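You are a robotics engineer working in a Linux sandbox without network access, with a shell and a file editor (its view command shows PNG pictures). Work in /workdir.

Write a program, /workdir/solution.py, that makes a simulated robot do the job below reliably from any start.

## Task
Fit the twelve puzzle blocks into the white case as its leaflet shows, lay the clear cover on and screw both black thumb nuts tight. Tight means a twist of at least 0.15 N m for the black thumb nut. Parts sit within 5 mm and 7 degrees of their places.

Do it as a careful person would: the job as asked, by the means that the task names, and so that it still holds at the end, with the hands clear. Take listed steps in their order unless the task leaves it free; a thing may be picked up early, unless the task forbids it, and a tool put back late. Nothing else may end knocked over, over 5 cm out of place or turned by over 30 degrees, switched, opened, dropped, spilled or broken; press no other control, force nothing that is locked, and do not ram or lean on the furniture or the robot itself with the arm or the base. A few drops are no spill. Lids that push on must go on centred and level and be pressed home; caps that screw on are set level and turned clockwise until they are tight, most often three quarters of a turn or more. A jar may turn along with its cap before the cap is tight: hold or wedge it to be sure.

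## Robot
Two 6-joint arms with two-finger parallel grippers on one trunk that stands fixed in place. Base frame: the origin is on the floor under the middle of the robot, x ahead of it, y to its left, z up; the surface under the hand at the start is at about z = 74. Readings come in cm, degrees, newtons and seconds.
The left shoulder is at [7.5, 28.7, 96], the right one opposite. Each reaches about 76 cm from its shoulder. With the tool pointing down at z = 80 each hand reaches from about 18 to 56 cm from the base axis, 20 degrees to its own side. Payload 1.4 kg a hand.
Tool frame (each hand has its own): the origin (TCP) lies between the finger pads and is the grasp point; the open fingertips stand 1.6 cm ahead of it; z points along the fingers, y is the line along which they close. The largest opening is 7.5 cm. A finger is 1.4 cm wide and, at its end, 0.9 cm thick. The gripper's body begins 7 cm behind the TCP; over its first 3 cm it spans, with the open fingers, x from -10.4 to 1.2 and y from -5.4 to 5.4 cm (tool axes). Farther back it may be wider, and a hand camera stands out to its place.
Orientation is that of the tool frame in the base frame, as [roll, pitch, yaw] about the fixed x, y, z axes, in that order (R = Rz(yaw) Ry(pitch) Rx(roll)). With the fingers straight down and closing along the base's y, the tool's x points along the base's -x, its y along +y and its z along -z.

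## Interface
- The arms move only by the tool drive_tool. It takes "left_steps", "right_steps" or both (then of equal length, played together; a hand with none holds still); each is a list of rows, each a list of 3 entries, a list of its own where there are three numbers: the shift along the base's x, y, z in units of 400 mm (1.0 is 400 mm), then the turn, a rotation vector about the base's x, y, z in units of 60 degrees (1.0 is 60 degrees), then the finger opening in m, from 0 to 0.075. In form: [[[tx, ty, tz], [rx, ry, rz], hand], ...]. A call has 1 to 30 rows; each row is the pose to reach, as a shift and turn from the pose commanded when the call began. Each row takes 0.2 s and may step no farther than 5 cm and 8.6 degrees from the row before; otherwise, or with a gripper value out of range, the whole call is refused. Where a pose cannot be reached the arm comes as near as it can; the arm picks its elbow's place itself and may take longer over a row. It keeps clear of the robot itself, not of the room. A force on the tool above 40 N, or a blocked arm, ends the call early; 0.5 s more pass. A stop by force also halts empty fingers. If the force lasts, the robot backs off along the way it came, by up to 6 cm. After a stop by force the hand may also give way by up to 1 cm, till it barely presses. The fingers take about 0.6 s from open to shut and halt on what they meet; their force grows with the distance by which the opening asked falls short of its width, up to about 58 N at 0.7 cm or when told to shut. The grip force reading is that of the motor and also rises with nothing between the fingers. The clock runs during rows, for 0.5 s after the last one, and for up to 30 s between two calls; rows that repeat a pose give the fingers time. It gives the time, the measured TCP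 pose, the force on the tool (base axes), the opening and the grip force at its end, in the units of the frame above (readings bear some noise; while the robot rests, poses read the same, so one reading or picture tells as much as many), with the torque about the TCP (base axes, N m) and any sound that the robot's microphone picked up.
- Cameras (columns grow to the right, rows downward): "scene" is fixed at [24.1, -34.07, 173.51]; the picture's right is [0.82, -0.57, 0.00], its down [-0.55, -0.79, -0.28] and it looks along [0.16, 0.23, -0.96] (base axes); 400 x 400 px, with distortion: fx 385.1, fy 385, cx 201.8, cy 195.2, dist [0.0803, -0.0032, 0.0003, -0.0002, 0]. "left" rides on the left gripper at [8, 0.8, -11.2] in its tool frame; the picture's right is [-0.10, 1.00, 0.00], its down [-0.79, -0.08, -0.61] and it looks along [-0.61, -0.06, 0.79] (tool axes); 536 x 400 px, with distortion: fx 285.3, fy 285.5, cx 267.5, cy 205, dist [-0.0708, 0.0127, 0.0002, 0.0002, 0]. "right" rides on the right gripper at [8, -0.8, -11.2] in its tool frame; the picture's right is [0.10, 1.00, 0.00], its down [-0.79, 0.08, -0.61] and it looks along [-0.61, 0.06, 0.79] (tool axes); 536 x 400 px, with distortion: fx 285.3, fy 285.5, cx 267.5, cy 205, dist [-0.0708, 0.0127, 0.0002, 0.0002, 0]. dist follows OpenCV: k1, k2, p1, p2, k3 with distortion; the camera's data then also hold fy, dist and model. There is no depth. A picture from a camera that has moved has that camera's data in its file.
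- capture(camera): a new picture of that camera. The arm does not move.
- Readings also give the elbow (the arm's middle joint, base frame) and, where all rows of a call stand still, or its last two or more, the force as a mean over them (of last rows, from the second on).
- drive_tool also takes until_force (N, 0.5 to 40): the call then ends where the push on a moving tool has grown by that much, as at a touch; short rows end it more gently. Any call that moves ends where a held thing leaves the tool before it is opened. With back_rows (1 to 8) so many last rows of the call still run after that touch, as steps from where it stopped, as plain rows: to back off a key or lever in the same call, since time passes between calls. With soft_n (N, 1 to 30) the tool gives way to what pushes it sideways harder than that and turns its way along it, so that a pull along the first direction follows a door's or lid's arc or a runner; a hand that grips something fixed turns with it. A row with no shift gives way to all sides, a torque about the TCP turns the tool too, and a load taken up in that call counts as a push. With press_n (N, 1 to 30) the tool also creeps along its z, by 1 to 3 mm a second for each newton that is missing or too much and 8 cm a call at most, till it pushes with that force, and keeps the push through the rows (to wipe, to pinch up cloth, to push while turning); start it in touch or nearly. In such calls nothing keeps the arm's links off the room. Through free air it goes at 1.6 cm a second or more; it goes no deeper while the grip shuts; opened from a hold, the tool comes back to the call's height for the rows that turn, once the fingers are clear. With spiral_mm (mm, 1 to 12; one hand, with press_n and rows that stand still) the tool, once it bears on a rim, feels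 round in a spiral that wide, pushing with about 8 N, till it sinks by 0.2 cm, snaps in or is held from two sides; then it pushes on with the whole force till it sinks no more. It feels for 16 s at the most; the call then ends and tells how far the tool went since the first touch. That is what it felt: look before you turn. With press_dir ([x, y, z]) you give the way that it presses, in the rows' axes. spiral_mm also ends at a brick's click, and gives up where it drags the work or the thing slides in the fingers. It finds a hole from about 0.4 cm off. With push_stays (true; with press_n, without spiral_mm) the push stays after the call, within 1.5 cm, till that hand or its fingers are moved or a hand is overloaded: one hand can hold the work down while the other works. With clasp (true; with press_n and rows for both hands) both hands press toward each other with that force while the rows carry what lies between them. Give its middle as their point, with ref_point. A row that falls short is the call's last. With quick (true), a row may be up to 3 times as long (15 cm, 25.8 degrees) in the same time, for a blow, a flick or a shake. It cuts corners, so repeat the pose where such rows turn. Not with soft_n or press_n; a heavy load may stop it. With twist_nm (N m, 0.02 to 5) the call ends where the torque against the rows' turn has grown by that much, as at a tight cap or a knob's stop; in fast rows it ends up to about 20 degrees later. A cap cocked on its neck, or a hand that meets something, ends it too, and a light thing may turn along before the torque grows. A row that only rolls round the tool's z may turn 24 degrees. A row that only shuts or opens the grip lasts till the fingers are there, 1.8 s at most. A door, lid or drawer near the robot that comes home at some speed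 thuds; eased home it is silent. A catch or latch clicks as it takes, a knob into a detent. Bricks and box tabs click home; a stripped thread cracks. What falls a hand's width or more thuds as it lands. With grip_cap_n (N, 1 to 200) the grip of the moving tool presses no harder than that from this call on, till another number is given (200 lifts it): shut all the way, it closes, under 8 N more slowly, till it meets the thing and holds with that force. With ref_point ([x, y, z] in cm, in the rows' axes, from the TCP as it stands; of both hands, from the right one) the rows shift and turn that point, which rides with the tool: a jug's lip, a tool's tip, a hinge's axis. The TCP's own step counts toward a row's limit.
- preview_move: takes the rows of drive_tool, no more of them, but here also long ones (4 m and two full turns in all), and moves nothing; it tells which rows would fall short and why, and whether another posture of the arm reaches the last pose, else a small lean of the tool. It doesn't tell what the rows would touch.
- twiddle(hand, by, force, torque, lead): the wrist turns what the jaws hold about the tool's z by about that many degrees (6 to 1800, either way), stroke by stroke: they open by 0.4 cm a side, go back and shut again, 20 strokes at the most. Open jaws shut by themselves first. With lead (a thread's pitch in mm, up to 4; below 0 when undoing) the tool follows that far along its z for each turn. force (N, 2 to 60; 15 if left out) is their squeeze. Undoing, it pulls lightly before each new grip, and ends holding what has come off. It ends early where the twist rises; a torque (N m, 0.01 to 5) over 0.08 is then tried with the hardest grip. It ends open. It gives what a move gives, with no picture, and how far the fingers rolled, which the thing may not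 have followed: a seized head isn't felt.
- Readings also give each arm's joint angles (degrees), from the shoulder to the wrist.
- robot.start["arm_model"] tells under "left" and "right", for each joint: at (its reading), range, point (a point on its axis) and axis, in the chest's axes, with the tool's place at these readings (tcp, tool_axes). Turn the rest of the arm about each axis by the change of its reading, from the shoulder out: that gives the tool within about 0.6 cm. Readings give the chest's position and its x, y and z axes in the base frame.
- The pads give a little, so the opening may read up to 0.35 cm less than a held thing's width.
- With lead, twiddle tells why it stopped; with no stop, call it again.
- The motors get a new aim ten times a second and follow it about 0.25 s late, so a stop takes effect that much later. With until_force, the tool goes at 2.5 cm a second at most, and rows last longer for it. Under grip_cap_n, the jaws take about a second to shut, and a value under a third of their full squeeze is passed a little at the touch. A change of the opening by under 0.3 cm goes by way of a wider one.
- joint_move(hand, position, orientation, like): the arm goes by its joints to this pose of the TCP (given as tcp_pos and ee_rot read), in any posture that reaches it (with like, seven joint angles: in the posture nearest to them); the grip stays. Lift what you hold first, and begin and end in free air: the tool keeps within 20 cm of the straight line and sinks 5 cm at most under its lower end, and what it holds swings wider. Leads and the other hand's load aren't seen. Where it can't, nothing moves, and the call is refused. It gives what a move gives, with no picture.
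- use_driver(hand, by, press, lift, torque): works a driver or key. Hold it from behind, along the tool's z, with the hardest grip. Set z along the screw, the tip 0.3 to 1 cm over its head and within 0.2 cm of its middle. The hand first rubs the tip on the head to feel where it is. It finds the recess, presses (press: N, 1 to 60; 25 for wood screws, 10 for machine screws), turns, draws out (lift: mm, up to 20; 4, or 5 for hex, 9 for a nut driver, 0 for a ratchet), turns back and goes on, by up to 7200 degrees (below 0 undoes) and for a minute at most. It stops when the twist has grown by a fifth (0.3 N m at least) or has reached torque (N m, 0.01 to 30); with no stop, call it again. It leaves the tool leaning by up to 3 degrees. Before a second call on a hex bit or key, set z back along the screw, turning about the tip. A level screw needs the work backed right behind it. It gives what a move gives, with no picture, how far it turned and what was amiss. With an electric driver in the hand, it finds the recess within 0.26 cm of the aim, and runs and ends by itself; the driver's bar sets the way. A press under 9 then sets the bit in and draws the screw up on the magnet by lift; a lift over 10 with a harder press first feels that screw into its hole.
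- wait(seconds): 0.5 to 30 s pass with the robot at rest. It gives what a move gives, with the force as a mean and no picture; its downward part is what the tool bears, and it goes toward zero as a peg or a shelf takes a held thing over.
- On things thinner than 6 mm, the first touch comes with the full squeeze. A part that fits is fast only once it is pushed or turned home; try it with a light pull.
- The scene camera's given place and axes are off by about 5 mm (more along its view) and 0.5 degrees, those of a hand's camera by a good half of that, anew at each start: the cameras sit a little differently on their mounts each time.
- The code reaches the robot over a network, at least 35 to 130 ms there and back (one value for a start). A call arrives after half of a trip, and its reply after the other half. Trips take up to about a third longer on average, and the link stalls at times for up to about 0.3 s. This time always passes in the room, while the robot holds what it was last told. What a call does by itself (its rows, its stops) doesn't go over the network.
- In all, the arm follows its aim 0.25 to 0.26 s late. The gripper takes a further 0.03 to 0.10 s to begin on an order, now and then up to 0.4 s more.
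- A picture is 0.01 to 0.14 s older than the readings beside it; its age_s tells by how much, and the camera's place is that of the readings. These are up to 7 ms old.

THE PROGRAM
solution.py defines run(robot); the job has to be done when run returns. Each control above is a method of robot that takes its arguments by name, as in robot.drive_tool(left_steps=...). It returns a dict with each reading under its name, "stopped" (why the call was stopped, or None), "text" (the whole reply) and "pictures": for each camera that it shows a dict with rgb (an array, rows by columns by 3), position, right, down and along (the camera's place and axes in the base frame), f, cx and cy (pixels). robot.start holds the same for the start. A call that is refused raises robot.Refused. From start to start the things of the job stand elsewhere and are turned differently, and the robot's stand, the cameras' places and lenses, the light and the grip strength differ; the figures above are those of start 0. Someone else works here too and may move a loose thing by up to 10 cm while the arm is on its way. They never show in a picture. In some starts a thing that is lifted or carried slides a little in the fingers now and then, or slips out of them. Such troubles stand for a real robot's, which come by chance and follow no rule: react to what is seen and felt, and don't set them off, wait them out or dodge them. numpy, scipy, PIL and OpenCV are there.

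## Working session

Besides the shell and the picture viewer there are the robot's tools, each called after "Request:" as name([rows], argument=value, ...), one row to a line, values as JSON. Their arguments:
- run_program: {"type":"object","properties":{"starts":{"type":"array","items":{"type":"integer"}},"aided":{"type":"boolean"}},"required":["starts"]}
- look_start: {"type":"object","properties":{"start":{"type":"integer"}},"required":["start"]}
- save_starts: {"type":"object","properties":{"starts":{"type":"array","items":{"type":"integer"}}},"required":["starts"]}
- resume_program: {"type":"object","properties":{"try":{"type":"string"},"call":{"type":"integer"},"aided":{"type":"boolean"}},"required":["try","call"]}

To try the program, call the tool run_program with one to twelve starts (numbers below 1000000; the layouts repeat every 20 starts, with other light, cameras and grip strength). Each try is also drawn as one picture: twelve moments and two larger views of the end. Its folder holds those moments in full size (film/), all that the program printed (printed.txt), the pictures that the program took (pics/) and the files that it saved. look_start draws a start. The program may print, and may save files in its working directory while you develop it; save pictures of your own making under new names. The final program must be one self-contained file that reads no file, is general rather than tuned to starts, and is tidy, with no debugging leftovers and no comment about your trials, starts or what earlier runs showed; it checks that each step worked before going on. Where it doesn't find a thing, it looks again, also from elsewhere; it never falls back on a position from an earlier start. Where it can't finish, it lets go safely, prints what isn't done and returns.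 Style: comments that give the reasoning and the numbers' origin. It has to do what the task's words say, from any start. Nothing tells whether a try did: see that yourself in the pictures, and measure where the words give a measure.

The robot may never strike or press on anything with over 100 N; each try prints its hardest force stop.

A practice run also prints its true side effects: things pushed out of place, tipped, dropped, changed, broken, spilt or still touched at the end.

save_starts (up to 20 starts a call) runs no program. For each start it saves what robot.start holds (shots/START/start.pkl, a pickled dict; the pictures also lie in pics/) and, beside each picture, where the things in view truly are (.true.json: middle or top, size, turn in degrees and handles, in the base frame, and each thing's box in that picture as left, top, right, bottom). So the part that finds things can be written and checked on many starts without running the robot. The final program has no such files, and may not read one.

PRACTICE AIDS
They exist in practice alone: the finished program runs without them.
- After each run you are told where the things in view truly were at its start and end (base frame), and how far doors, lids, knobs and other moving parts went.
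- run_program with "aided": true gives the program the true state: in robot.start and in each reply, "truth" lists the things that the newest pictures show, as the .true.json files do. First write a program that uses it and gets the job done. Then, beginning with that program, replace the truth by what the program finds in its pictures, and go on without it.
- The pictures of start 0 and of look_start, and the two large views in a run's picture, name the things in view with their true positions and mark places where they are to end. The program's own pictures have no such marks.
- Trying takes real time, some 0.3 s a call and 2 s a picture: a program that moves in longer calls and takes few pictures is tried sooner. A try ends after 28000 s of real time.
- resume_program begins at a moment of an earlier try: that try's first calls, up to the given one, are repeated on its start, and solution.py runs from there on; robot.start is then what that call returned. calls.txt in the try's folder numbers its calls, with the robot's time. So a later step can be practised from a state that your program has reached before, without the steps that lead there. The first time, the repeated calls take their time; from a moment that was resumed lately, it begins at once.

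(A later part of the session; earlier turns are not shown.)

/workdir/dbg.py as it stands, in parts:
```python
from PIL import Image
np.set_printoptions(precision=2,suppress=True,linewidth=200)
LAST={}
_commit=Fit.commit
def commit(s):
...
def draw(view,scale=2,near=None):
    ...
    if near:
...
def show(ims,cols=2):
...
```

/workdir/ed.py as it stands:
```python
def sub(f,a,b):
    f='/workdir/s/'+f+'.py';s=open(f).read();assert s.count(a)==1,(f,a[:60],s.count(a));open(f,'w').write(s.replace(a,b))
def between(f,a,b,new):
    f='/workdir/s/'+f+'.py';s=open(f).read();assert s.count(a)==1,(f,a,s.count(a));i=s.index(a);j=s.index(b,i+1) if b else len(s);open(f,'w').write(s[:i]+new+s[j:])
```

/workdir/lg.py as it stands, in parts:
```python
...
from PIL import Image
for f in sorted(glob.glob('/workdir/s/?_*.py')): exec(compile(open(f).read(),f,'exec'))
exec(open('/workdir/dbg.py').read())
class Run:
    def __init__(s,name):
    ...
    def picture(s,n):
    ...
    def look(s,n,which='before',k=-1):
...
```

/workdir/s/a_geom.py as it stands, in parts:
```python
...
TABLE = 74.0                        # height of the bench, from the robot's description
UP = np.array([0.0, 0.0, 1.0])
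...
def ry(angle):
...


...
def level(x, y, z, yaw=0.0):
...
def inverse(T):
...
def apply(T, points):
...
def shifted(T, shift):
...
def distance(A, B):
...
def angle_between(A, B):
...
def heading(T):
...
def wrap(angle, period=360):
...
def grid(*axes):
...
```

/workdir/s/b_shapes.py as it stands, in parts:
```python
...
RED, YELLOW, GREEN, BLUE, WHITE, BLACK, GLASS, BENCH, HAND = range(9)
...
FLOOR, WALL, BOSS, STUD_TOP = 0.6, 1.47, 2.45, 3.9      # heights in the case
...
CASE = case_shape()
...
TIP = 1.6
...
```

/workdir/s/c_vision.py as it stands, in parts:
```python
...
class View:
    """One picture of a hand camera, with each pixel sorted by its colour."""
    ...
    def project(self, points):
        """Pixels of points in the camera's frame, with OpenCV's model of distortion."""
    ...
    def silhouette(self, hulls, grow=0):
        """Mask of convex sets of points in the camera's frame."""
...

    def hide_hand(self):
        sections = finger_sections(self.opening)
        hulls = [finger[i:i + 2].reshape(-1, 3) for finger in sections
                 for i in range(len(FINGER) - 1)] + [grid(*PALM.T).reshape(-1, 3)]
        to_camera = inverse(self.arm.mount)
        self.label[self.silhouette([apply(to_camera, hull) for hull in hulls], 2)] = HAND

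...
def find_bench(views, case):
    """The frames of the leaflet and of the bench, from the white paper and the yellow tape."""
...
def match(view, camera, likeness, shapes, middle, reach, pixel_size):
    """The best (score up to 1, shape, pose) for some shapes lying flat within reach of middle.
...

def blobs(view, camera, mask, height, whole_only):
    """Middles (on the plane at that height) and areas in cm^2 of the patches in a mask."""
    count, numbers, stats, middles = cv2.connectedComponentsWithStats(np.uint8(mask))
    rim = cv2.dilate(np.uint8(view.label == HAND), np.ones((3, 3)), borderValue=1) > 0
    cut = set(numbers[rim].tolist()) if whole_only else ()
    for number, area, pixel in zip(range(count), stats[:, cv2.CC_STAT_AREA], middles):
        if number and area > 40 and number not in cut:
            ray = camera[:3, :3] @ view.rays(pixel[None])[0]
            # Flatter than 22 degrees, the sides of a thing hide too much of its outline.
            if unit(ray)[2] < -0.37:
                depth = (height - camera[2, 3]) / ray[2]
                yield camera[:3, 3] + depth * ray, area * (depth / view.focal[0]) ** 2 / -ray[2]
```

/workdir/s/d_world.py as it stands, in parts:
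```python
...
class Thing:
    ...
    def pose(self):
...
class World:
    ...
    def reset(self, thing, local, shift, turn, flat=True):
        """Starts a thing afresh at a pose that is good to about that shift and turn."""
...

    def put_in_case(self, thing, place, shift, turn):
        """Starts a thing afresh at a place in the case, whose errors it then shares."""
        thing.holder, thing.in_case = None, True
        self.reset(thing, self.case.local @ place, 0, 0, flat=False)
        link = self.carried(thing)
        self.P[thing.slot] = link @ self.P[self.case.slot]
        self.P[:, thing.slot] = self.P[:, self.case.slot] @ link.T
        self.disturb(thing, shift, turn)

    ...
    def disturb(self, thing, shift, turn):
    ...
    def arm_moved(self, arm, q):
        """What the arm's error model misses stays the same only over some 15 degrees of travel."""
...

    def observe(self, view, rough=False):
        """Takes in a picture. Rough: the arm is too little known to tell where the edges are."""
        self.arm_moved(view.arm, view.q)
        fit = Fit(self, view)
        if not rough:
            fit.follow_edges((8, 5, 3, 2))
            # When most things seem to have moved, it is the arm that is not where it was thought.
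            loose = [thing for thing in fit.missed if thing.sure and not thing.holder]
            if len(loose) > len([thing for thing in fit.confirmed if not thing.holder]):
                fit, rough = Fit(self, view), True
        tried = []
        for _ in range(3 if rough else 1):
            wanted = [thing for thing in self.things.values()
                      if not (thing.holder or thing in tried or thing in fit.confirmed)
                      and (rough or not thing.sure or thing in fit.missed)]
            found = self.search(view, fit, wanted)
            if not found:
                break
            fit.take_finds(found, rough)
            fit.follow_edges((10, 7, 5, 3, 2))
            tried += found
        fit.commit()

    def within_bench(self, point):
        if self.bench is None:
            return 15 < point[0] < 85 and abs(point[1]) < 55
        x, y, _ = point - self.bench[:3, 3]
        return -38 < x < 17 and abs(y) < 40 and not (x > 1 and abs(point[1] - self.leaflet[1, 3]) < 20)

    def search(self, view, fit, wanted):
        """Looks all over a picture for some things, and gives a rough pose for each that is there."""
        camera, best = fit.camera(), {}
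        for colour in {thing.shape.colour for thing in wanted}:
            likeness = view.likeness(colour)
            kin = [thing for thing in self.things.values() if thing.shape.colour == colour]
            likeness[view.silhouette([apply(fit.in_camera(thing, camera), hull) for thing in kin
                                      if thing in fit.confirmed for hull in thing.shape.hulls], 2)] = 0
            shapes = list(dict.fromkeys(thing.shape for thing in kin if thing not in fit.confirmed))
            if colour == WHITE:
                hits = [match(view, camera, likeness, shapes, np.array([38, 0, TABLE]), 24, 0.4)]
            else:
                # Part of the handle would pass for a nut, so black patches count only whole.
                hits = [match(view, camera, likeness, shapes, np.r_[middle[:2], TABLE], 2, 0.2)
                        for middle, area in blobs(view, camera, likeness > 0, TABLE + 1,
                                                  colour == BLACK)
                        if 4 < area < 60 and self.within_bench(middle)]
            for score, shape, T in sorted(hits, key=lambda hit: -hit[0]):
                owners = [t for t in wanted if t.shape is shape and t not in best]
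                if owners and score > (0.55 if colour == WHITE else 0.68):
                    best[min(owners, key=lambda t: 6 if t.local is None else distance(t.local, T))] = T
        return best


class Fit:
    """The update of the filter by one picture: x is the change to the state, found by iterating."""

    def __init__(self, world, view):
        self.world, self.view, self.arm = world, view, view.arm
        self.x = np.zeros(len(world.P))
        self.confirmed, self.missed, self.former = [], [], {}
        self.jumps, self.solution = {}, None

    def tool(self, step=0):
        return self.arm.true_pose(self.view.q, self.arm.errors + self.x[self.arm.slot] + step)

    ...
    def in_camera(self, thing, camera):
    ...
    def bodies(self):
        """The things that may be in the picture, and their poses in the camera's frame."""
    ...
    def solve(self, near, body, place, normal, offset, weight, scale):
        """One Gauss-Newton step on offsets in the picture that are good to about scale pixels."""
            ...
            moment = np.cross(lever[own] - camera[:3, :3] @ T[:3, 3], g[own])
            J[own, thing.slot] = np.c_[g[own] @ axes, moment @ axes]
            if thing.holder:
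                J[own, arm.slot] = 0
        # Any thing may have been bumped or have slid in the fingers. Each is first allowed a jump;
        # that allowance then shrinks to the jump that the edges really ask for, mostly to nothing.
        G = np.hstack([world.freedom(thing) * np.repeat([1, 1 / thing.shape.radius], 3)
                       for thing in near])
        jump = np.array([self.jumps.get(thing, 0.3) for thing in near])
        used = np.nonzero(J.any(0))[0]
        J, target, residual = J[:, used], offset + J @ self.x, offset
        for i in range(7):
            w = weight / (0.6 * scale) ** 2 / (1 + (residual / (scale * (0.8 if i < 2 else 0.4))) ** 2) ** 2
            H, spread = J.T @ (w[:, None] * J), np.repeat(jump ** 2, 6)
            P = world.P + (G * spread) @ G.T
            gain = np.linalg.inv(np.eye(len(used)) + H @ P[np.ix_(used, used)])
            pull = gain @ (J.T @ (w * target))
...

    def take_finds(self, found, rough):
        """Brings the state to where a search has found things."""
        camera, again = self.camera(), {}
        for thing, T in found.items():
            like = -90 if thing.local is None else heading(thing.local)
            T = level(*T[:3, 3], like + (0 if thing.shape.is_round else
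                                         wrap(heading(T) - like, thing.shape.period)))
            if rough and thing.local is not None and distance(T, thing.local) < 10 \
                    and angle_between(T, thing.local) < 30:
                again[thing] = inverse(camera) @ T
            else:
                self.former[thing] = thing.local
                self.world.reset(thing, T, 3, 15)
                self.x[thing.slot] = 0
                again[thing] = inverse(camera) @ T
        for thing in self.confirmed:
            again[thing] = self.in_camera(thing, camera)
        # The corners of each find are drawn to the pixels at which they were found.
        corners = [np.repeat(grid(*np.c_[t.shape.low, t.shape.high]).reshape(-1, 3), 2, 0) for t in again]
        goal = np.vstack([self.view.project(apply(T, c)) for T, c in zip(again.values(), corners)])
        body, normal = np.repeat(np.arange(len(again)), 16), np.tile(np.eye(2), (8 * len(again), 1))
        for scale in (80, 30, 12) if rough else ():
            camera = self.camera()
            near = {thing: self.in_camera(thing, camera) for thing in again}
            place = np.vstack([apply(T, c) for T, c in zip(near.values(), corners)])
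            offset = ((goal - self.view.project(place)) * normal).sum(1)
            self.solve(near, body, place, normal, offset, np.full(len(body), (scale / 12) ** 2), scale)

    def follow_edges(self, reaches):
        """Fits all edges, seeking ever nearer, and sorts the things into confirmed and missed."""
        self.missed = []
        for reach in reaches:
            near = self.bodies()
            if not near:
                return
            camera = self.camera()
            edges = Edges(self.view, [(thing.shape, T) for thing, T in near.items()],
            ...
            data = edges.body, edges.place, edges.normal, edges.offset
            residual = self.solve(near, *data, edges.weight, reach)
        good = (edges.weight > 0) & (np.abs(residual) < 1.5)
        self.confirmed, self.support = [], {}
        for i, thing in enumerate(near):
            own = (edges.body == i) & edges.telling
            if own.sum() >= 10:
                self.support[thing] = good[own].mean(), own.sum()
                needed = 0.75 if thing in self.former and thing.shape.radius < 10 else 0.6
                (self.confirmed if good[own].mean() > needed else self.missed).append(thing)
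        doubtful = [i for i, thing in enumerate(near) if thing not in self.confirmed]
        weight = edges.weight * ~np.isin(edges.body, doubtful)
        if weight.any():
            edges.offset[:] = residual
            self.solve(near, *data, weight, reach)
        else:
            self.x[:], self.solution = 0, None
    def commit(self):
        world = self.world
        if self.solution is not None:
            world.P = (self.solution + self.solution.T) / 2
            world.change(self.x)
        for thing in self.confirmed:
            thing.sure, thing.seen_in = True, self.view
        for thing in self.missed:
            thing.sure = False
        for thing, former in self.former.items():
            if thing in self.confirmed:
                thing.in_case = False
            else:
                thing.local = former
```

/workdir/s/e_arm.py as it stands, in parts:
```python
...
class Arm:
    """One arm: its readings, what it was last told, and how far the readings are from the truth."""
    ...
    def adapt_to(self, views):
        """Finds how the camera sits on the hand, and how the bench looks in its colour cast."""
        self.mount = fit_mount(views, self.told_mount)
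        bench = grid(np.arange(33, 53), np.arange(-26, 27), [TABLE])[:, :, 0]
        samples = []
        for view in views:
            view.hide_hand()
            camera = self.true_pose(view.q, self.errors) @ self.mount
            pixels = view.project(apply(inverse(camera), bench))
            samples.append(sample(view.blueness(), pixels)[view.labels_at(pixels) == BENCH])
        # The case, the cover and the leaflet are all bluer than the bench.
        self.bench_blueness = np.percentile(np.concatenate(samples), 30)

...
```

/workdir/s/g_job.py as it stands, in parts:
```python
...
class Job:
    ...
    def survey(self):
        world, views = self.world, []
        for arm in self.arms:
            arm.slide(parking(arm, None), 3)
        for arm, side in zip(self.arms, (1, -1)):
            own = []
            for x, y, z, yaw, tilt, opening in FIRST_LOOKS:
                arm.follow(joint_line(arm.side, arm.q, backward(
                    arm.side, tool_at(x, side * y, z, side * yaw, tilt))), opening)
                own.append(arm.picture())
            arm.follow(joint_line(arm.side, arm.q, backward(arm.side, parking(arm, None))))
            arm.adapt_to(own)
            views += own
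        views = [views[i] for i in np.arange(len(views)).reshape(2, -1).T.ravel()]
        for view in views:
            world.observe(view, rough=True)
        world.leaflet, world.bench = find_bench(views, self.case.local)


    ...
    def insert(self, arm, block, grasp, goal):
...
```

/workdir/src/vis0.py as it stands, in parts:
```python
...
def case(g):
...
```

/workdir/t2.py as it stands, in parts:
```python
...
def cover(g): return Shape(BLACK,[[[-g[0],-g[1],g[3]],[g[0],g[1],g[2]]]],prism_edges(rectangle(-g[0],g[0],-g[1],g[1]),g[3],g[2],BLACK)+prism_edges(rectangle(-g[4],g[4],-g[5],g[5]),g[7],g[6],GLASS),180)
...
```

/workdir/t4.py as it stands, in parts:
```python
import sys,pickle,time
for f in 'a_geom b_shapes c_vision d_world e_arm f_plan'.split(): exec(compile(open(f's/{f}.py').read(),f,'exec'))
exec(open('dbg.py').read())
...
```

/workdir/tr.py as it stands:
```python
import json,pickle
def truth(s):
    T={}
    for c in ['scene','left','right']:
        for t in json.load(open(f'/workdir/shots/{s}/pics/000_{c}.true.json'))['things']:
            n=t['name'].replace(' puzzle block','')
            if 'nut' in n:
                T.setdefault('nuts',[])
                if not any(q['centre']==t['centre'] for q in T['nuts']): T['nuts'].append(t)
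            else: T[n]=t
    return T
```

```bash
cd /workdir; cat > /tmp/p.py <<'EOF'
import sys; sys.path.insert(0,'/workdir')
from ed import *
between('d_world','    def observe(','    def within_bench','''    def sketch(self, view):
        """Takes in a picture by the things' patches of colour alone. That is good to a few pixels.

        Edges are far better, but with the arm still unknown they would be taken for one another.
        """
        self.arm_moved(view.arm, view.q)
        fit = Fit(self, view)
        found = self.search(view, fit, self.loose())
        if found:
            fit.take_finds(found, rough=True)
            fit.confirmed = list(found)
            fit.commit()

    def observe(self, view):
        """Takes in a picture by its edges, and searches it for things that are not in their places."""
        arm = view.arm
        self.arm_moved(arm, view.q)
        fit = Fit(self, view)
        fit.follow_edges((8, 5, 3, 2))
        # When most things seem to have moved, it is the arm that is not where it was thought.
        missed = [thing for thing in fit.missed if thing.sure and not thing.holder]
        if len(missed) > max(1, len([thing for thing in fit.confirmed if not thing.holder])):
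            self.P[arm.slot, arm.slot] += np.diag(0.3 * Arm.SPREAD) ** 2
            fit = Fit(self, view)
            fit.take_finds(self.search(view, fit, self.loose()), rough=True)
            fit.follow_edges((10, 7, 5, 3, 2))
        found = self.search(view, fit, [thing for thing in self.loose() if thing not in fit.confirmed
                                        and (thing in fit.missed or not thing.sure)])
        for thing in fit.missed:
            if thing.holder:
                found[thing] = self.search_in_hand(view, fit, thing)
        if found:
            fit.take_finds(found)
            fit.follow_edges((10, 7, 5, 3, 2))
        fit.commit()

    def loose(self):
        return [thing for thing in self.things.values() if not thing.holder]

    def over_case(self, point, beyond=0.0):
        return self.case.local is not None and (
            np.abs(apply(inverse(self.case.local), point))[:2] < CASE.high[:2] + beyond).all()

''')
between('d_world','    def search(','class Fit:','''    def search(self, view, fit, wanted):
        """Looks all over a picture for some things, and gives a rough pose for each that is there."""
        camera, best = fit.camera(), {}
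        for colour in {thing.shape.colour for thing in wanted}:
            likeness = fit.unexplained(colour)
            shapes = list(dict.fromkeys(thing.shape for thing in self.loose()
                                        if thing.shape.colour == colour and thing not in fit.confirmed))
            if colour == WHITE:
                hits = [match(view, camera, likeness, shapes, np.array([38, 0, TABLE]), 24, 0.4)]
            else:
                # Part of the handle would pass for a nut, so black patches count only whole.
                hits = [match(view, camera, likeness, shapes, np.r_[middle[:2], TABLE + height], 2, 0.2)
                        for middle, area in blobs(view, camera, likeness > 0, TABLE + 1, colour == BLACK)
                        if 4 < area < 60 and self.within_bench(middle)
                        for height in ((0, FLOOR, BOSS) if self.over_case(middle, 3) else (0,))]
            for score, shape, T in sorted(hits, key=lambda hit: -hit[0]):
                owners = [t for t in wanted if t.shape is shape and t not in best]
                taken = [t for t in best if distance(best[t], T) < 2.5]
                if owners and not taken and score > (0.55 if colour == WHITE else 0.68):
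                    best[min(owners, key=lambda t: 6 if t.local is None else distance(t.local, T))] = T
        return best

    @staticmethod
    def search_in_hand(view, fit, thing):
        """A rough pose for a thing that has slid or swung between the pads."""
        likeness, to_camera = fit.unexplained(thing.shape.colour), inverse(view.arm.mount)

        def slid(x, z, turn):
            return pose(ry(turn), (x, 0, z + TIP)) @ shifted(thing.local, -TIP * UP)

        return slid(*climb(lambda *slide: view.cover(likeness, thing.shape, to_camera @ slid(*slide)),
                           [0.5, 0.3, 15]))


''')
between('d_world','    def take_finds(','    def follow_edges','''    def unexplained(self, colour):
        """The likeness to a colour, with the confirmed things of that colour blanked out."""
        camera, likeness = self.camera(), self.view.likeness(colour)
        likeness[self.view.silhouette([apply(self.in_camera(thing, camera), hull)
                                       for thing in self.confirmed if thing.shape.colour == colour
                                       for hull in thing.shape.hulls], 2)] = 0
        return likeness

    def take_finds(self, found, rough=False):
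        """Brings the state to where a search has found things. Rough: rather by moving the arm."""
        world, camera, again = self.world, self.camera(), {}
        for thing, T in found.items():
            if not thing.holder:
                like = -90 if thing.local is None else heading(thing.local)
                turn = like - heading(T)
                T = T @ level(0, 0, 0, turn if thing.shape.is_round else
                              turn - wrap(turn, thing.shape.period))
                again[thing] = inverse(camera) @ T
            if not (rough and thing.local is not None and distance(T, thing.local) < 10
                    and angle_between(T, thing.local) < 30):
                self.former[thing] = thing.local
                world.refind(thing, T)
                self.x[thing.slot] = 0
        if not rough or not again:
            return
        # The corners of each find are drawn to the pixels at which they were found.
        corners = [np.repeat(grid(*np.c_[t.shape.low, t.shape.high]).reshape(-1, 3), 2, 0) for t in again]
        goal = np.vstack([self.view.project(apply(T, c)) for T, c in zip(again.values(), corners)])
        body, normal = np.repeat(np.arange(len(again)), 16), np.tile(np.eye(2), (8 * len(again), 1))
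        for scale in 80, 30, 15, 15:
            camera = self.camera()
            near = {thing: self.in_camera(thing, camera) for thing in again}
            place = np.vstack([apply(T, c) for T, c in zip(near.values(), corners)])
            offset = ((goal - self.view.project(place)) * normal).sum(1)
            self.solve(near, body, place, normal, offset, np.full(len(body), (scale / 15) ** 2), scale)

''')
between('d_world','        for thing, former in self.former.items():',None,'''        for thing, former in self.former.items():
            if thing not in self.confirmed:
                world.move(thing, former)
            elif thing is not world.case and not thing.holder:
                thing.in_case = world.over_case(thing.local[:3, 3])

''')
sub('d_world','''    def put_in_case(''','''    def move(self, thing, local):
        if thing is self.case and local is not None:
            for other in self.loose():
                if other.in_case:
                    other.local = local @ inverse(thing.local) @ other.local
        thing.local = local

    def refind(self, thing, local):
        """Starts a thing afresh where a search has found it. Near the case it may lie askew."""
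        self.move(thing, local)
        if thing.holder:
            self.reset(thing, local, 0.2, 5, flat=False)
        elif thing is self.case or not self.over_case(local[:3, 3], 3) or self.bench is None:
            self.reset(thing, local, 3, 15)
        else:
            self.reset(thing, local, 0.7, 10, flat=False)

    def put_in_case(''')
sub('c_vision','''    def hide_hand(self):''','''    def cover(self, likeness, shape, T):
        """The sum of a likeness over the silhouette of a shape at a pose in the camera's frame."""
        return likeness[self.silhouette([apply(T, hull) for hull in shape.hulls])].sum()

    def hide_hand(self):''')
sub('c_vision','''def blobs(''','''def climb(score, steps):
    """The arguments, round zero, with the best score: a random search in shrinking steps."""
    random, best = np.random.default_rng(0), np.zeros(len(steps))
    top = score(*best)
    for scale in np.geomspace(1.5, 0.05, 200 * len(steps)):
        guess = best + scale * random.normal(0, steps)
        found = score(*guess)
        if found > top:
            top, best = found, guess
    return best


def blobs(''')
between('g_job','        for view in views:\n            world.observe(view, rough=True)','        world.leaflet','''        world.take_survey(views)
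''')
sub('d_world','''    def sketch(self, view):''','''    def take_survey(self, views):
        for view in views:
            self.sketch(view)
        self.P *= 4
        for view in views:
            self.observe(view)

    def sketch(self, view):''')
EOF
python3 /tmp/p.py; cat > t8.py <<'EOF'
from lg import *
from tr import truth
import time
NAMES=dict(straight='I',squat='P',branched='Y',corner='V',elbow='L',cross='X',forked='F',zigzag='Z',arch='U',hammer='T',stair='W',stepped='N')
V=os.environ.get('V')
_c=Fit.commit;SUP=[]
def c(s):
    _c(s);SUP.append([(a,n) for t,(a,n) in getattr(s,'support',{}).items()])
    if V: print('   ',s.view.n,s.arm.side[0],LAST['txt'] or [t.name+'*'*(t in s.former) for t in s.confirmed],s.arm.errors[:6])
Fit.commit=c
for nm in sys.argv[1:]:
    r=Run(nm);t0=time.time();w,_,_=r.look(3,'before',0);views=[];SUP.clear()
    w.__init__(w.arms)
    for a in w.arms: a.errors[:]=0
    for n in (3,9,4,10,5,11,6,12,7,13,8,14):
        e=[e for e in r.looks if e['n']==n][0];a=w.arms[e['side']=='right'];a.opening=e['opening'];v=View(r.picture(n),a);v.hide_hand();v.n=n;views.append(v)
    w.take_survey(views)
    T=truth(int(nm.split('_')[1])%20)
    def err():
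        E=np.array([np.r_[w.things[k].local[:2,3]-T[n]['centre'][:2],wrap(heading(w.things[k].local)-T[n]['yaw'],90)] for n,k in NAMES.items() if w.things[k].local is not None]);return E.mean(0),E.std(0)
    S=[np.array(s) for s in SUP if s]
    print(nm,[n for n,t in w.things.items() if t.local is None],[n for n,t in w.things.items() if t.local is not None and not t.sure],*err(),[x[:2,3] for x in find_bench(views,w.case.local)],[int(100*np.average(s[:,0],weights=s[:,1])) for s in S],'%.0fs'%(time.time()-t0))
EOF
export OMP_NUM_THREADS=1; (python3 t8.py 008_10 007_5 007_6 007_7 007_8 007_9 > /tmp/a.txt 2>&1 &  python3 t8.py 007_19 008_0 008_9 010_1 010_9 010_17 > /tmp/b.txt 2>&1; wait); cat /tmp/a.txt /tmp/b.txt
```

```text
008_10 [] [] [-0.49  0.76  1.9 ] [0.75 0.28 0.29] [array([59.11,  5.65]), array([59.11,  6.85])] [98, 94, 99, 97, 99, 100, 99, 97, 94, 94, 99, 99] 24s
007_5 [] [] [-0.24  0.49  0.46] [0.19 0.09 0.26] [array([63.28, -3.64]), array([63.28, -3.64])] [96, 98, 96, 98, 94, 99, 98, 96, 95, 99, 93, 99] 26s
007_6 [] [] [-0.65 -0.14 -0.66] [0.26 0.11 0.5 ] [array([ 53.64, -11.27]), array([53.64, -9.27])] [95, 97, 98, 100, 99, 99, 100, 99, 96, 98, 100, 99] 27s
007_7 [] [] [-0.59  0.1  -0.36] [0.26 0.1  0.27] [array([58.15, -7.15]), array([58.15, -3.95])] [100, 99, 100, 98, 100, 100, 97, 97, 99, 94, 96, 99] 32s
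007_8 [] ['I'] [-0.45  0.12 -0.31] [0.11 0.05 0.22] [array([58.99,  7.92]), array([58.99, 10.92])] [97, 97, 99, 98, 99, 99, 98, 97, 98, 97, 99, 96] 41s
007_9 [] ['N'] [ 2.08 -0.36 -1.83] [7.2  3.3  9.64] [array([54.55,  0.05]), array([54.55,  1.45])] [96, 97, 99, 97, 99, 99, 100, 99, 94, 97, 100, 98] 39s
007_19 ['I'] [] [-0.19  0.23  0.56] [0.14 0.05 0.23] [array([ 64.12, -10.55]), array([64.12, -8.95])] [91, 98, 98, 99, 96, 99, 93, 95, 92, 99, 94, 99] 21s
008_0 [] [] [-0.54 -0.29 -0.35] [0.13 0.05 0.31] [array([63.79, -4.88]), array([63.79, -4.48])] [99, 96, 98, 99, 99, 100, 98, 100, 96, 95, 98, 97] 23s
008_9 [] [] [ 2.08 -0.37 -2.23] [ 7.2   3.32 10.86] [array([54.56,  0.05]), array([54.56,  1.45])] [97, 97, 99, 98, 100, 99, 99, 98, 97, 97, 100, 99] 27s
010_1 [] [] [-0.77 -0.84 -1.13] [0.47 0.19 0.36] [array([58.57, -5.2 ]), array([58.57, -5.  ])] [96, 98, 100, 100, 100, 98, 96, 99, 97, 97, 99, 99] 36s
010_9 [] [] [ 2.12 -0.32 -1.89] [7.23 3.31 9.62] [array([54.59,  0.28]), array([54.59,  1.68])] [96, 97, 99, 98, 99, 100, 99, 98, 96, 98, 99, 99] 40s
010_17 [] [] [-0.98 -0.28 -0.71] [0.25 0.11 0.3 ] [array([63.41,  8.59]), array([63.41, 10.59])] [98, 98, 100, 95, 98, 100, 99, 97, 92, 99, 99, 95] 34s
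```

```bash
cd /workdir; export OMP_NUM_THREADS=1; cat >> t8.py <<'EOF'
    if V: print({k:(w.things[k].local[:2,3],T[n]['centre'][:2]) for n,k in NAMES.items() if w.things[k].local is not None and np.hypot(*(w.things[k].local[:2,3]-T[n]['centre'][:2]))>2}); show([draw(views[i],1) for i in map(int,V.split())])
EOF
V="1 3 5 7" python3 t8.py 008_9 | cut -c1-170
```

```text
    3 l ['F*', 'Y*', 'I*', 'N*', 'T*', 'P*', 'Z*', 'W*', 'X*', 'case*', 'first nut*', 'second nut*'] [0. 0. 0. 0. 0. 0.]
    9 r ['U*', 'F', 'N*', 'L*', 'second nut', 'first nut'] [-0.89 -1.57 -0.58  0.26 -0.38 -0.23]
    4 l ['U', 'Y', 'I', 'N', 'T', 'Z', 'W', 'V*', 'X', 'case', 'second nut', 'first nut'] [ 0.72 -1.15  0.46  1.45 -1.21  2.37]
    10 r ['U', 'F', 'Y', 'I', 'N', 'P', 'W', 'Z', 'X', 'V', 'case', 'first nut', 'second nut'] [ 0.42 -1.02 -1.48  0.7  -0.31  0.47]
    5 l ['T', 'W', 'P', 'Z', 'second nut', 'cover*', 'first nut'] [ 0.78 -0.48  0.07  1.49 -1.39  2.15]
    11 r ['U', 'F', 'N', 'T', 'cover'] [ 0.75 -0.91 -0.73 -0.19 -0.35  0.77]
    6 l ['I', 'T', 'X', 'cover'] [ 0.14 -0.83  0.66  1.53 -1.4   1.37]
    12 r ['F', 'Y', 'V', 'cover'] [ 0.61 -0.77 -0.72 -0.56 -0.86  0.12]
    7 l ['F', 'T', 'N', 'W', 'X', 'case', 'second nut', 'cover'] [ 0.19 -0.27  0.09  1.87 -1.67  1.32]
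    13 r ['F', 'I', 'N', 'T', 'Z', 'X', 'case', 'first nut', 'cover', 'second nut'] [ 0.57 -0.82 -0.4  -0.92 -0.75  0.12]
    8 l ['F', 'Y', 'T', 'N*', 'first nut', 'cover'] [ 0.29 -0.22  0.23  1.75 -1.65  1.39]
    14 r ['F', 'Y', 'T', 'first nut', 'cover'] [ 0.48 -0.82 -0.31 -0.99 -0.81 -0.04]
    3 l I:100/12 P:100/16 X:100/15 Z:100/20 T:100/14 W:100/17 ca:95/240 co:100/40 fi:100/16 se:100/12 [ 0.29 -0.16  0.42  1.64 -1.67  1.27]
    9 r F:100/12 T:100/12 U:100/25 ca:96/245 co:100/59 fi:100/11 se:100/19 [ 0.69 -1.08  0.41 -1.7  -0.8   0.24]
    4 l I:100/15 P:100/10 V:85/14 X:100/16 Z:100/27 T:100/20 U:100/19 W:100/19 ca:99/266 co:100/45 fi:100/19 se:100/12 [ 0.45  0.41  0.64  1.53 -1.67  1.44]
    10 r I:100/15 P:100/21 V:92/27 Y:100/24 X:100/12 Z:100/17 F:100/15 T:100/10 U:100/34 W:100/20 ca:97/275 co:100/57 fi:100/11 se:100/16 [ 0.77  0.03  0.03 -1.85 -0.73  
    5 l P:100/25 Z:100/22 F:100/13 T:100/26 W:100/24 ca:100/172 co:100/164 fi:100/18 se:100/18 [ 0.49  0.17  1.02  1.29 -1.64  1.4 ]
    11 r Y:100/10 F:100/16 T:96/27 U:100/15 ca:100/201 co:100/140 [ 0.8  -0.2   0.36 -2.12 -0.87  0.04]
    6 l I:100/19 X:96/26 T:100/15 ca:100/96 co:100/106 se:100/14 [ 0.4   0.09  1.19  1.26 -1.72  1.22]
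    12 r V:91/24 Y:100/24 F:95/23 U:100/17 ca:100/66 co:100/140 [ 0.95 -0.3   0.61 -2.21 -0.89  0.16]
    7 l X:100/34 T:96/26 W:100/33 ca:93/108 co:100/72 fi:100/15 se:100/13 [ 0.35  0.27  1.41  1.02 -1.74  1.22]
    13 r F:100/36 ca:95/123 co:100/78 [ 0.94 -0.19  0.74 -2.36 -0.87  0.19]
    8 l I:100/26 Y:100/14 F:100/19 T:100/36 ca:100/92 co:100/141 fi:100/20 [ 0.37  0.28  1.14  1.33 -1.75  1.24]
    14 r V:94/18 Y:100/41 F:100/34 T:96/31 ca:100/99 co:100/172 fi:100/17 [ 0.86 -0.26  0.96 -2.6  -0.87  0.13]
008_9 [] [] [ 2.08 -0.37 -2.23] [ 7.2   3.32 10.86] [array([54.56,  0.05]), array([54.56,  1.45])] [97, 97, 99, 98, 100, 99, 99, 98, 97, 97, 100, 99] 36s
{'N': (array([ 60.7 , -29.78]), [34.8, -18.4])}
```

View /workdir/v/a.png

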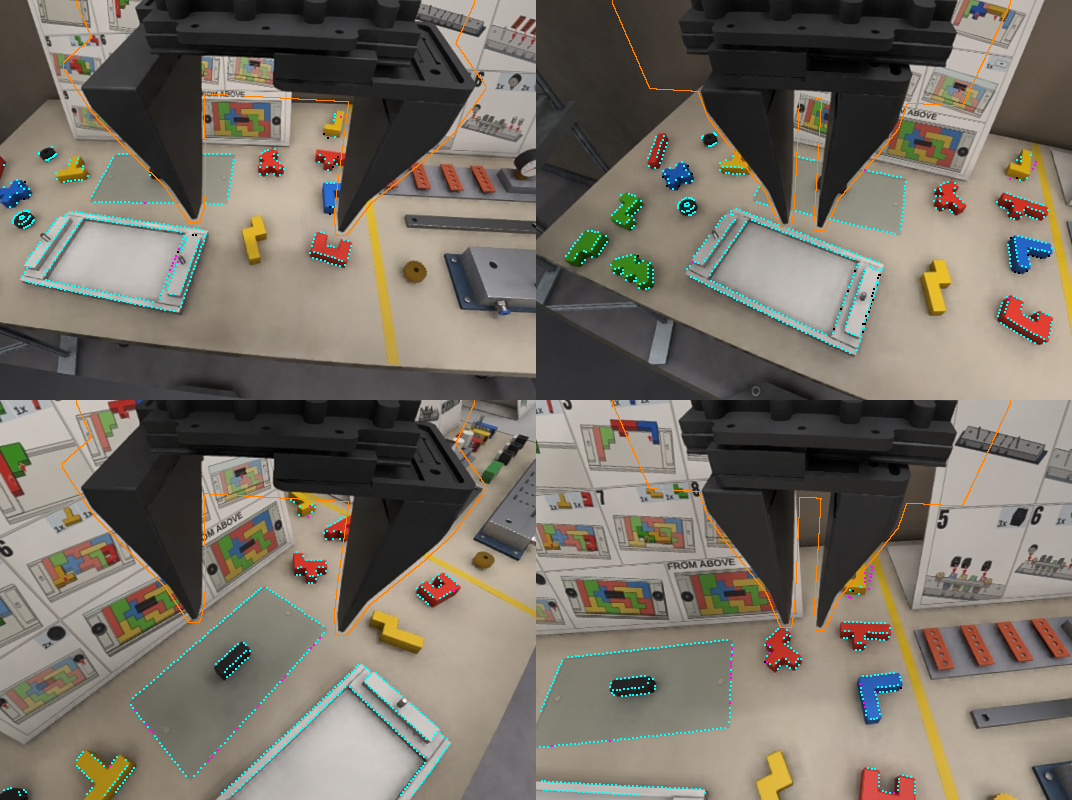

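```bash
cd /workdir; cat > /tmp/p.py <<'EOF'
import sys; sys.path.insert(0,'/workdir')
from ed import *
between('d_world','    def take_survey(','    def loose(self)','''    def take_survey(self, views):
        """First goes by the things' patches of colour alone, which is good to a few pixels.

        Edges are far better, but with the arms still unknown they would be taken for one another.
        """
        for view in views:
            self.arm_moved(view.arm, view.q)
            fit = Fit(self, view)
            fit.take_finds(self.search(view, fit), rough=True)
            fit.commit()
        self.P *= 4
        for view in views:
            self.observe(view)

    def observe(self, view):
        """Takes in a picture by its edges, and searches it for things that are not in their places."""
        arm = view.arm
        self.arm_moved(arm, view.q)
        fit = Fit(self, view)
        fit.follow_edges((8, 5, 3, 2))
        # When most things seem to have moved, it is the arm that is not where it was thought.
        missed = [thing for thing in fit.missed if thing.sure and not thing.holder]
        if len(missed) > max(1, len([thing for thing in fit.confirmed if not thing.holder])):
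            self.P[arm.slot, arm.slot] += np.diag(0.3 * Arm.SPREAD) ** 2
            fit.confirmed, fit.missed, fit.x[:] = [], self.loose(), 0
            fit = self.try_finds(fit, self.search(view, fit), rough=True)
        found = self.search(view, fit)
        for thing in fit.missed:
            if thing.holder:
                found[thing] = self.search_in_hand(view, fit, thing)
        if found:
            fit = self.try_finds(fit, found)
        fit.commit()

    def try_finds(self, fit, found, rough=False):
        """The fit with those finds that the edges bear out."""
        P, before = self.P.copy(), {thing: (thing.local, thing.flat) for thing in self.things.values()}
        while True:
            trial = Fit(self, fit.view)
            trial.x[:] = fit.x
            trial.take_finds(found, rough)
            trial.follow_edges((10, 7, 5, 3, 2))
            wrong = [thing for thing in trial.fresh if thing not in trial.confirmed]
            if not wrong:
                return trial
            self.P = P.copy()
            for thing, (local, flat) in before.items():
                thing.local, thing.flat = local, flat
            found = {thing: T for thing, T in found.items() if thing not in wrong}

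''')
between('d_world','    def search(','    @staticmethod\n    def search_in_hand','''    def search(self, view, fit):
        """Looks all over a picture for unconfirmed things; gives a rough pose for each that is there."""
        camera, best = fit.camera(), {}
        # A thing that is trusted to be elsewhere needs a clear match, and is not sought in the case.
        wanted = {thing: 0.82 if fit.trusts(thing) else 0.55 if thing is self.case else 0.68
                  for thing in self.loose() if thing not in fit.confirmed
                  and not (fit.trusts(thing) and (thing.in_case or thing.shape.colour > BLUE))}
        for colour in {thing.shape.colour for thing in wanted}:
            likeness = fit.unexplained(colour)
            shapes = list(dict.fromkeys(thing.shape for thing in self.loose()
                                        if thing.shape.colour == colour and thing not in fit.confirmed))
            if colour == WHITE:
                hits = [match(view, camera, likeness, shapes, np.array([38, 0, TABLE]), 24, 0.4)]
            else:
                # Part of the handle would pass for a nut, so black patches count only whole.
                hits = [match(view, camera, likeness, shapes, np.r_[middle[:2], TABLE + height], 2, 0.2)
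                        for middle, area in blobs(view, camera, likeness > 0, TABLE + 1, colour == BLACK)
                        if 4 < area < 60 and self.within_bench(middle)
                        for height in ((0, FLOOR, BOSS) if self.near_case(middle) else (0,))]
            for score, shape, T in sorted(hits, key=lambda hit: -hit[0]):
                owners = [t for t in wanted if t.shape is shape and t not in best and score > wanted[t]]
                if owners and all(distance(other, T) > 2.3 for other in best.values()):
                    best[min(owners, key=lambda t: 6 if t.local is None else distance(t.local, T))] = T
        return best

''')
between('d_world','    def over_case(','    def within_bench','''    def near_case(self, point, beyond=3.0):
        return self.bench is not None and (
            np.abs(apply(inverse(self.case.local), point))[:2] < CASE.high[:2] + beyond).all()

''')
between('d_world','    def move(self','    def put_in_case','''    def refind(self, thing, local):
        """Starts a thing afresh where a search has found it. Near the case it may lie askew."""
        if thing.holder:
            self.reset(thing, local, 0.2, 5, flat=False)
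        elif thing is self.case:
            for other in self.loose():
                if other.in_case:
                    other.local = local @ inverse(thing.local) @ other.local
            thing.local = local
            self.disturb(thing, 3, 15)
        elif self.near_case(local[:3, 3]):
            self.reset(thing, local, 0.7, 10, flat=False)
        else:
            self.reset(thing, local, 3, 15)

''')
sub('d_world','''        self.confirmed, self.missed, self.former = [], [], {}
        self.jumps, self.solution = {}, None
''','''        self.confirmed, self.missed, self.fresh = [], [], []
        self.solution = None
''')
sub('d_world',"np.array([self.jumps.get(thing, 0.3) for thing in near])","np.full(len(near), 0.3)")
between('d_world','    def unexplained(','    def take_finds','''    def trusts(self, thing):
        return thing in self.confirmed or thing.sure and thing not in self.missed

    def unexplained(self, colour):
        """The likeness to a colour, with the trusted things of that colour blanked out."""
        likeness = self.view.likeness(colour)
        likeness[self.view.silhouette([apply(T, hull) for thing, T in self.bodies().items()
                                       if thing.shape.colour == colour and self.trusts(thing)
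                                       for hull in thing.shape.hulls], 3)] = 0
        return likeness

''')
sub('d_world',"                self.former[thing] = thing.local\n","                self.fresh.append(thing)\n")
sub('d_world',"thing in self.former and","thing in self.fresh and")
between('d_world','        for thing, former in self.former.items():',None,'''        for thing in self.fresh:
            thing.in_case = (thing is not world.case and not thing.holder
                             and world.near_case(thing.local[:3, 3], 0))

''')
EOF
python3 /tmp/p.py; sed -i "s/in s.former/in s.fresh/" dbg.py dev.py t8.py
export OMP_NUM_THREADS=1; (python3 t8.py 008_10 007_5 007_6 007_7 007_8 007_9 > /tmp/a.txt 2>&1 &  python3 t8.py 007_19 008_0 008_9 010_1 010_9 010_17 > /tmp/b.txt 2>&1; wait); cat /tmp/a.txt /tmp/b.txt
```

```text
008_10 [] [] [-0.49  0.76  1.9 ] [0.75 0.28 0.29] [array([59.11,  5.65]), array([59.11,  6.85])] [98, 94, 99, 97, 99, 100, 99, 97, 94, 94, 99, 99] 40s
007_5 [] [] [-0.24  0.49  0.46] [0.19 0.09 0.26] [array([63.28, -3.64]), array([63.28, -3.64])] [96, 99, 96, 98, 94, 99, 98, 96, 95, 99, 93, 99] 30s
007_6 [] [] [-0.65 -0.14 -0.66] [0.26 0.11 0.49] [array([ 53.64, -11.27]), array([53.64, -9.27])] [95, 97, 98, 100, 99, 99, 100, 99, 96, 98, 100, 99] 51s
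007_7 [] [] [-0.59  0.1  -0.36] [0.26 0.1  0.27] [array([58.15, -7.15]), array([58.15, -3.95])] [100, 99, 100, 98, 100, 100, 97, 97, 99, 94, 96, 99] 40s
007_8 [] ['I'] [-0.45  0.11 -0.33] [0.11 0.06 0.22] [array([58.98,  7.91]), array([58.98, 10.91])] [97, 97, 99, 98, 99, 98, 98, 97, 98, 97, 99, 96] 46s
007_9 [] [] [-0.05  0.63  0.98] [0.44 0.2  0.27] [array([54.57,  0.25]), array([54.57,  1.45])] [96, 98, 99, 97, 99, 99, 100, 99, 94, 98, 99, 99] 40s
007_19 ['I'] [] [-0.19  0.23  0.56] [0.14 0.05 0.23] [array([ 64.12, -10.54]), array([64.12, -8.94])] [91, 98, 98, 99, 96, 99, 93, 95, 92, 99, 94, 99] 33s
008_0 [] [] [-0.54 -0.29 -0.35] [0.13 0.05 0.31] [array([63.79, -4.89]), array([63.79, -4.49])] [99, 96, 98, 99, 99, 100, 98, 100, 96, 95, 98, 97] 29s
008_9 [] [] [-0.05  0.62  0.97] [0.44 0.2  0.28] [array([54.37,  0.05]), array([54.37,  1.45])] [97, 98, 99, 98, 100, 99, 99, 99, 97, 98, 99, 99] 48s
010_1 [] [] [-0.77 -0.84 -1.13] [0.47 0.19 0.36] [array([58.57, -5.2 ]), array([58.57, -5.  ])] [96, 98, 100, 100, 100, 98, 96, 99, 97, 97, 99, 99] 45s
010_9 [] [] [-0.01  0.67  1.07] [0.48 0.21 0.22] [array([54.6 ,  0.28]), array([54.6 ,  1.68])] [96, 97, 99, 98, 99, 100, 99, 98, 96, 98, 98, 99] 47s
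010_17 [] [] [-0.98 -0.28 -0.71] [0.25 0.11 0.3 ] [array([63.41,  8.59]), array([63.41, 10.59])] [98, 98, 100, 95, 98, 100, 99, 97, 92, 99, 99, 95] 35s
```

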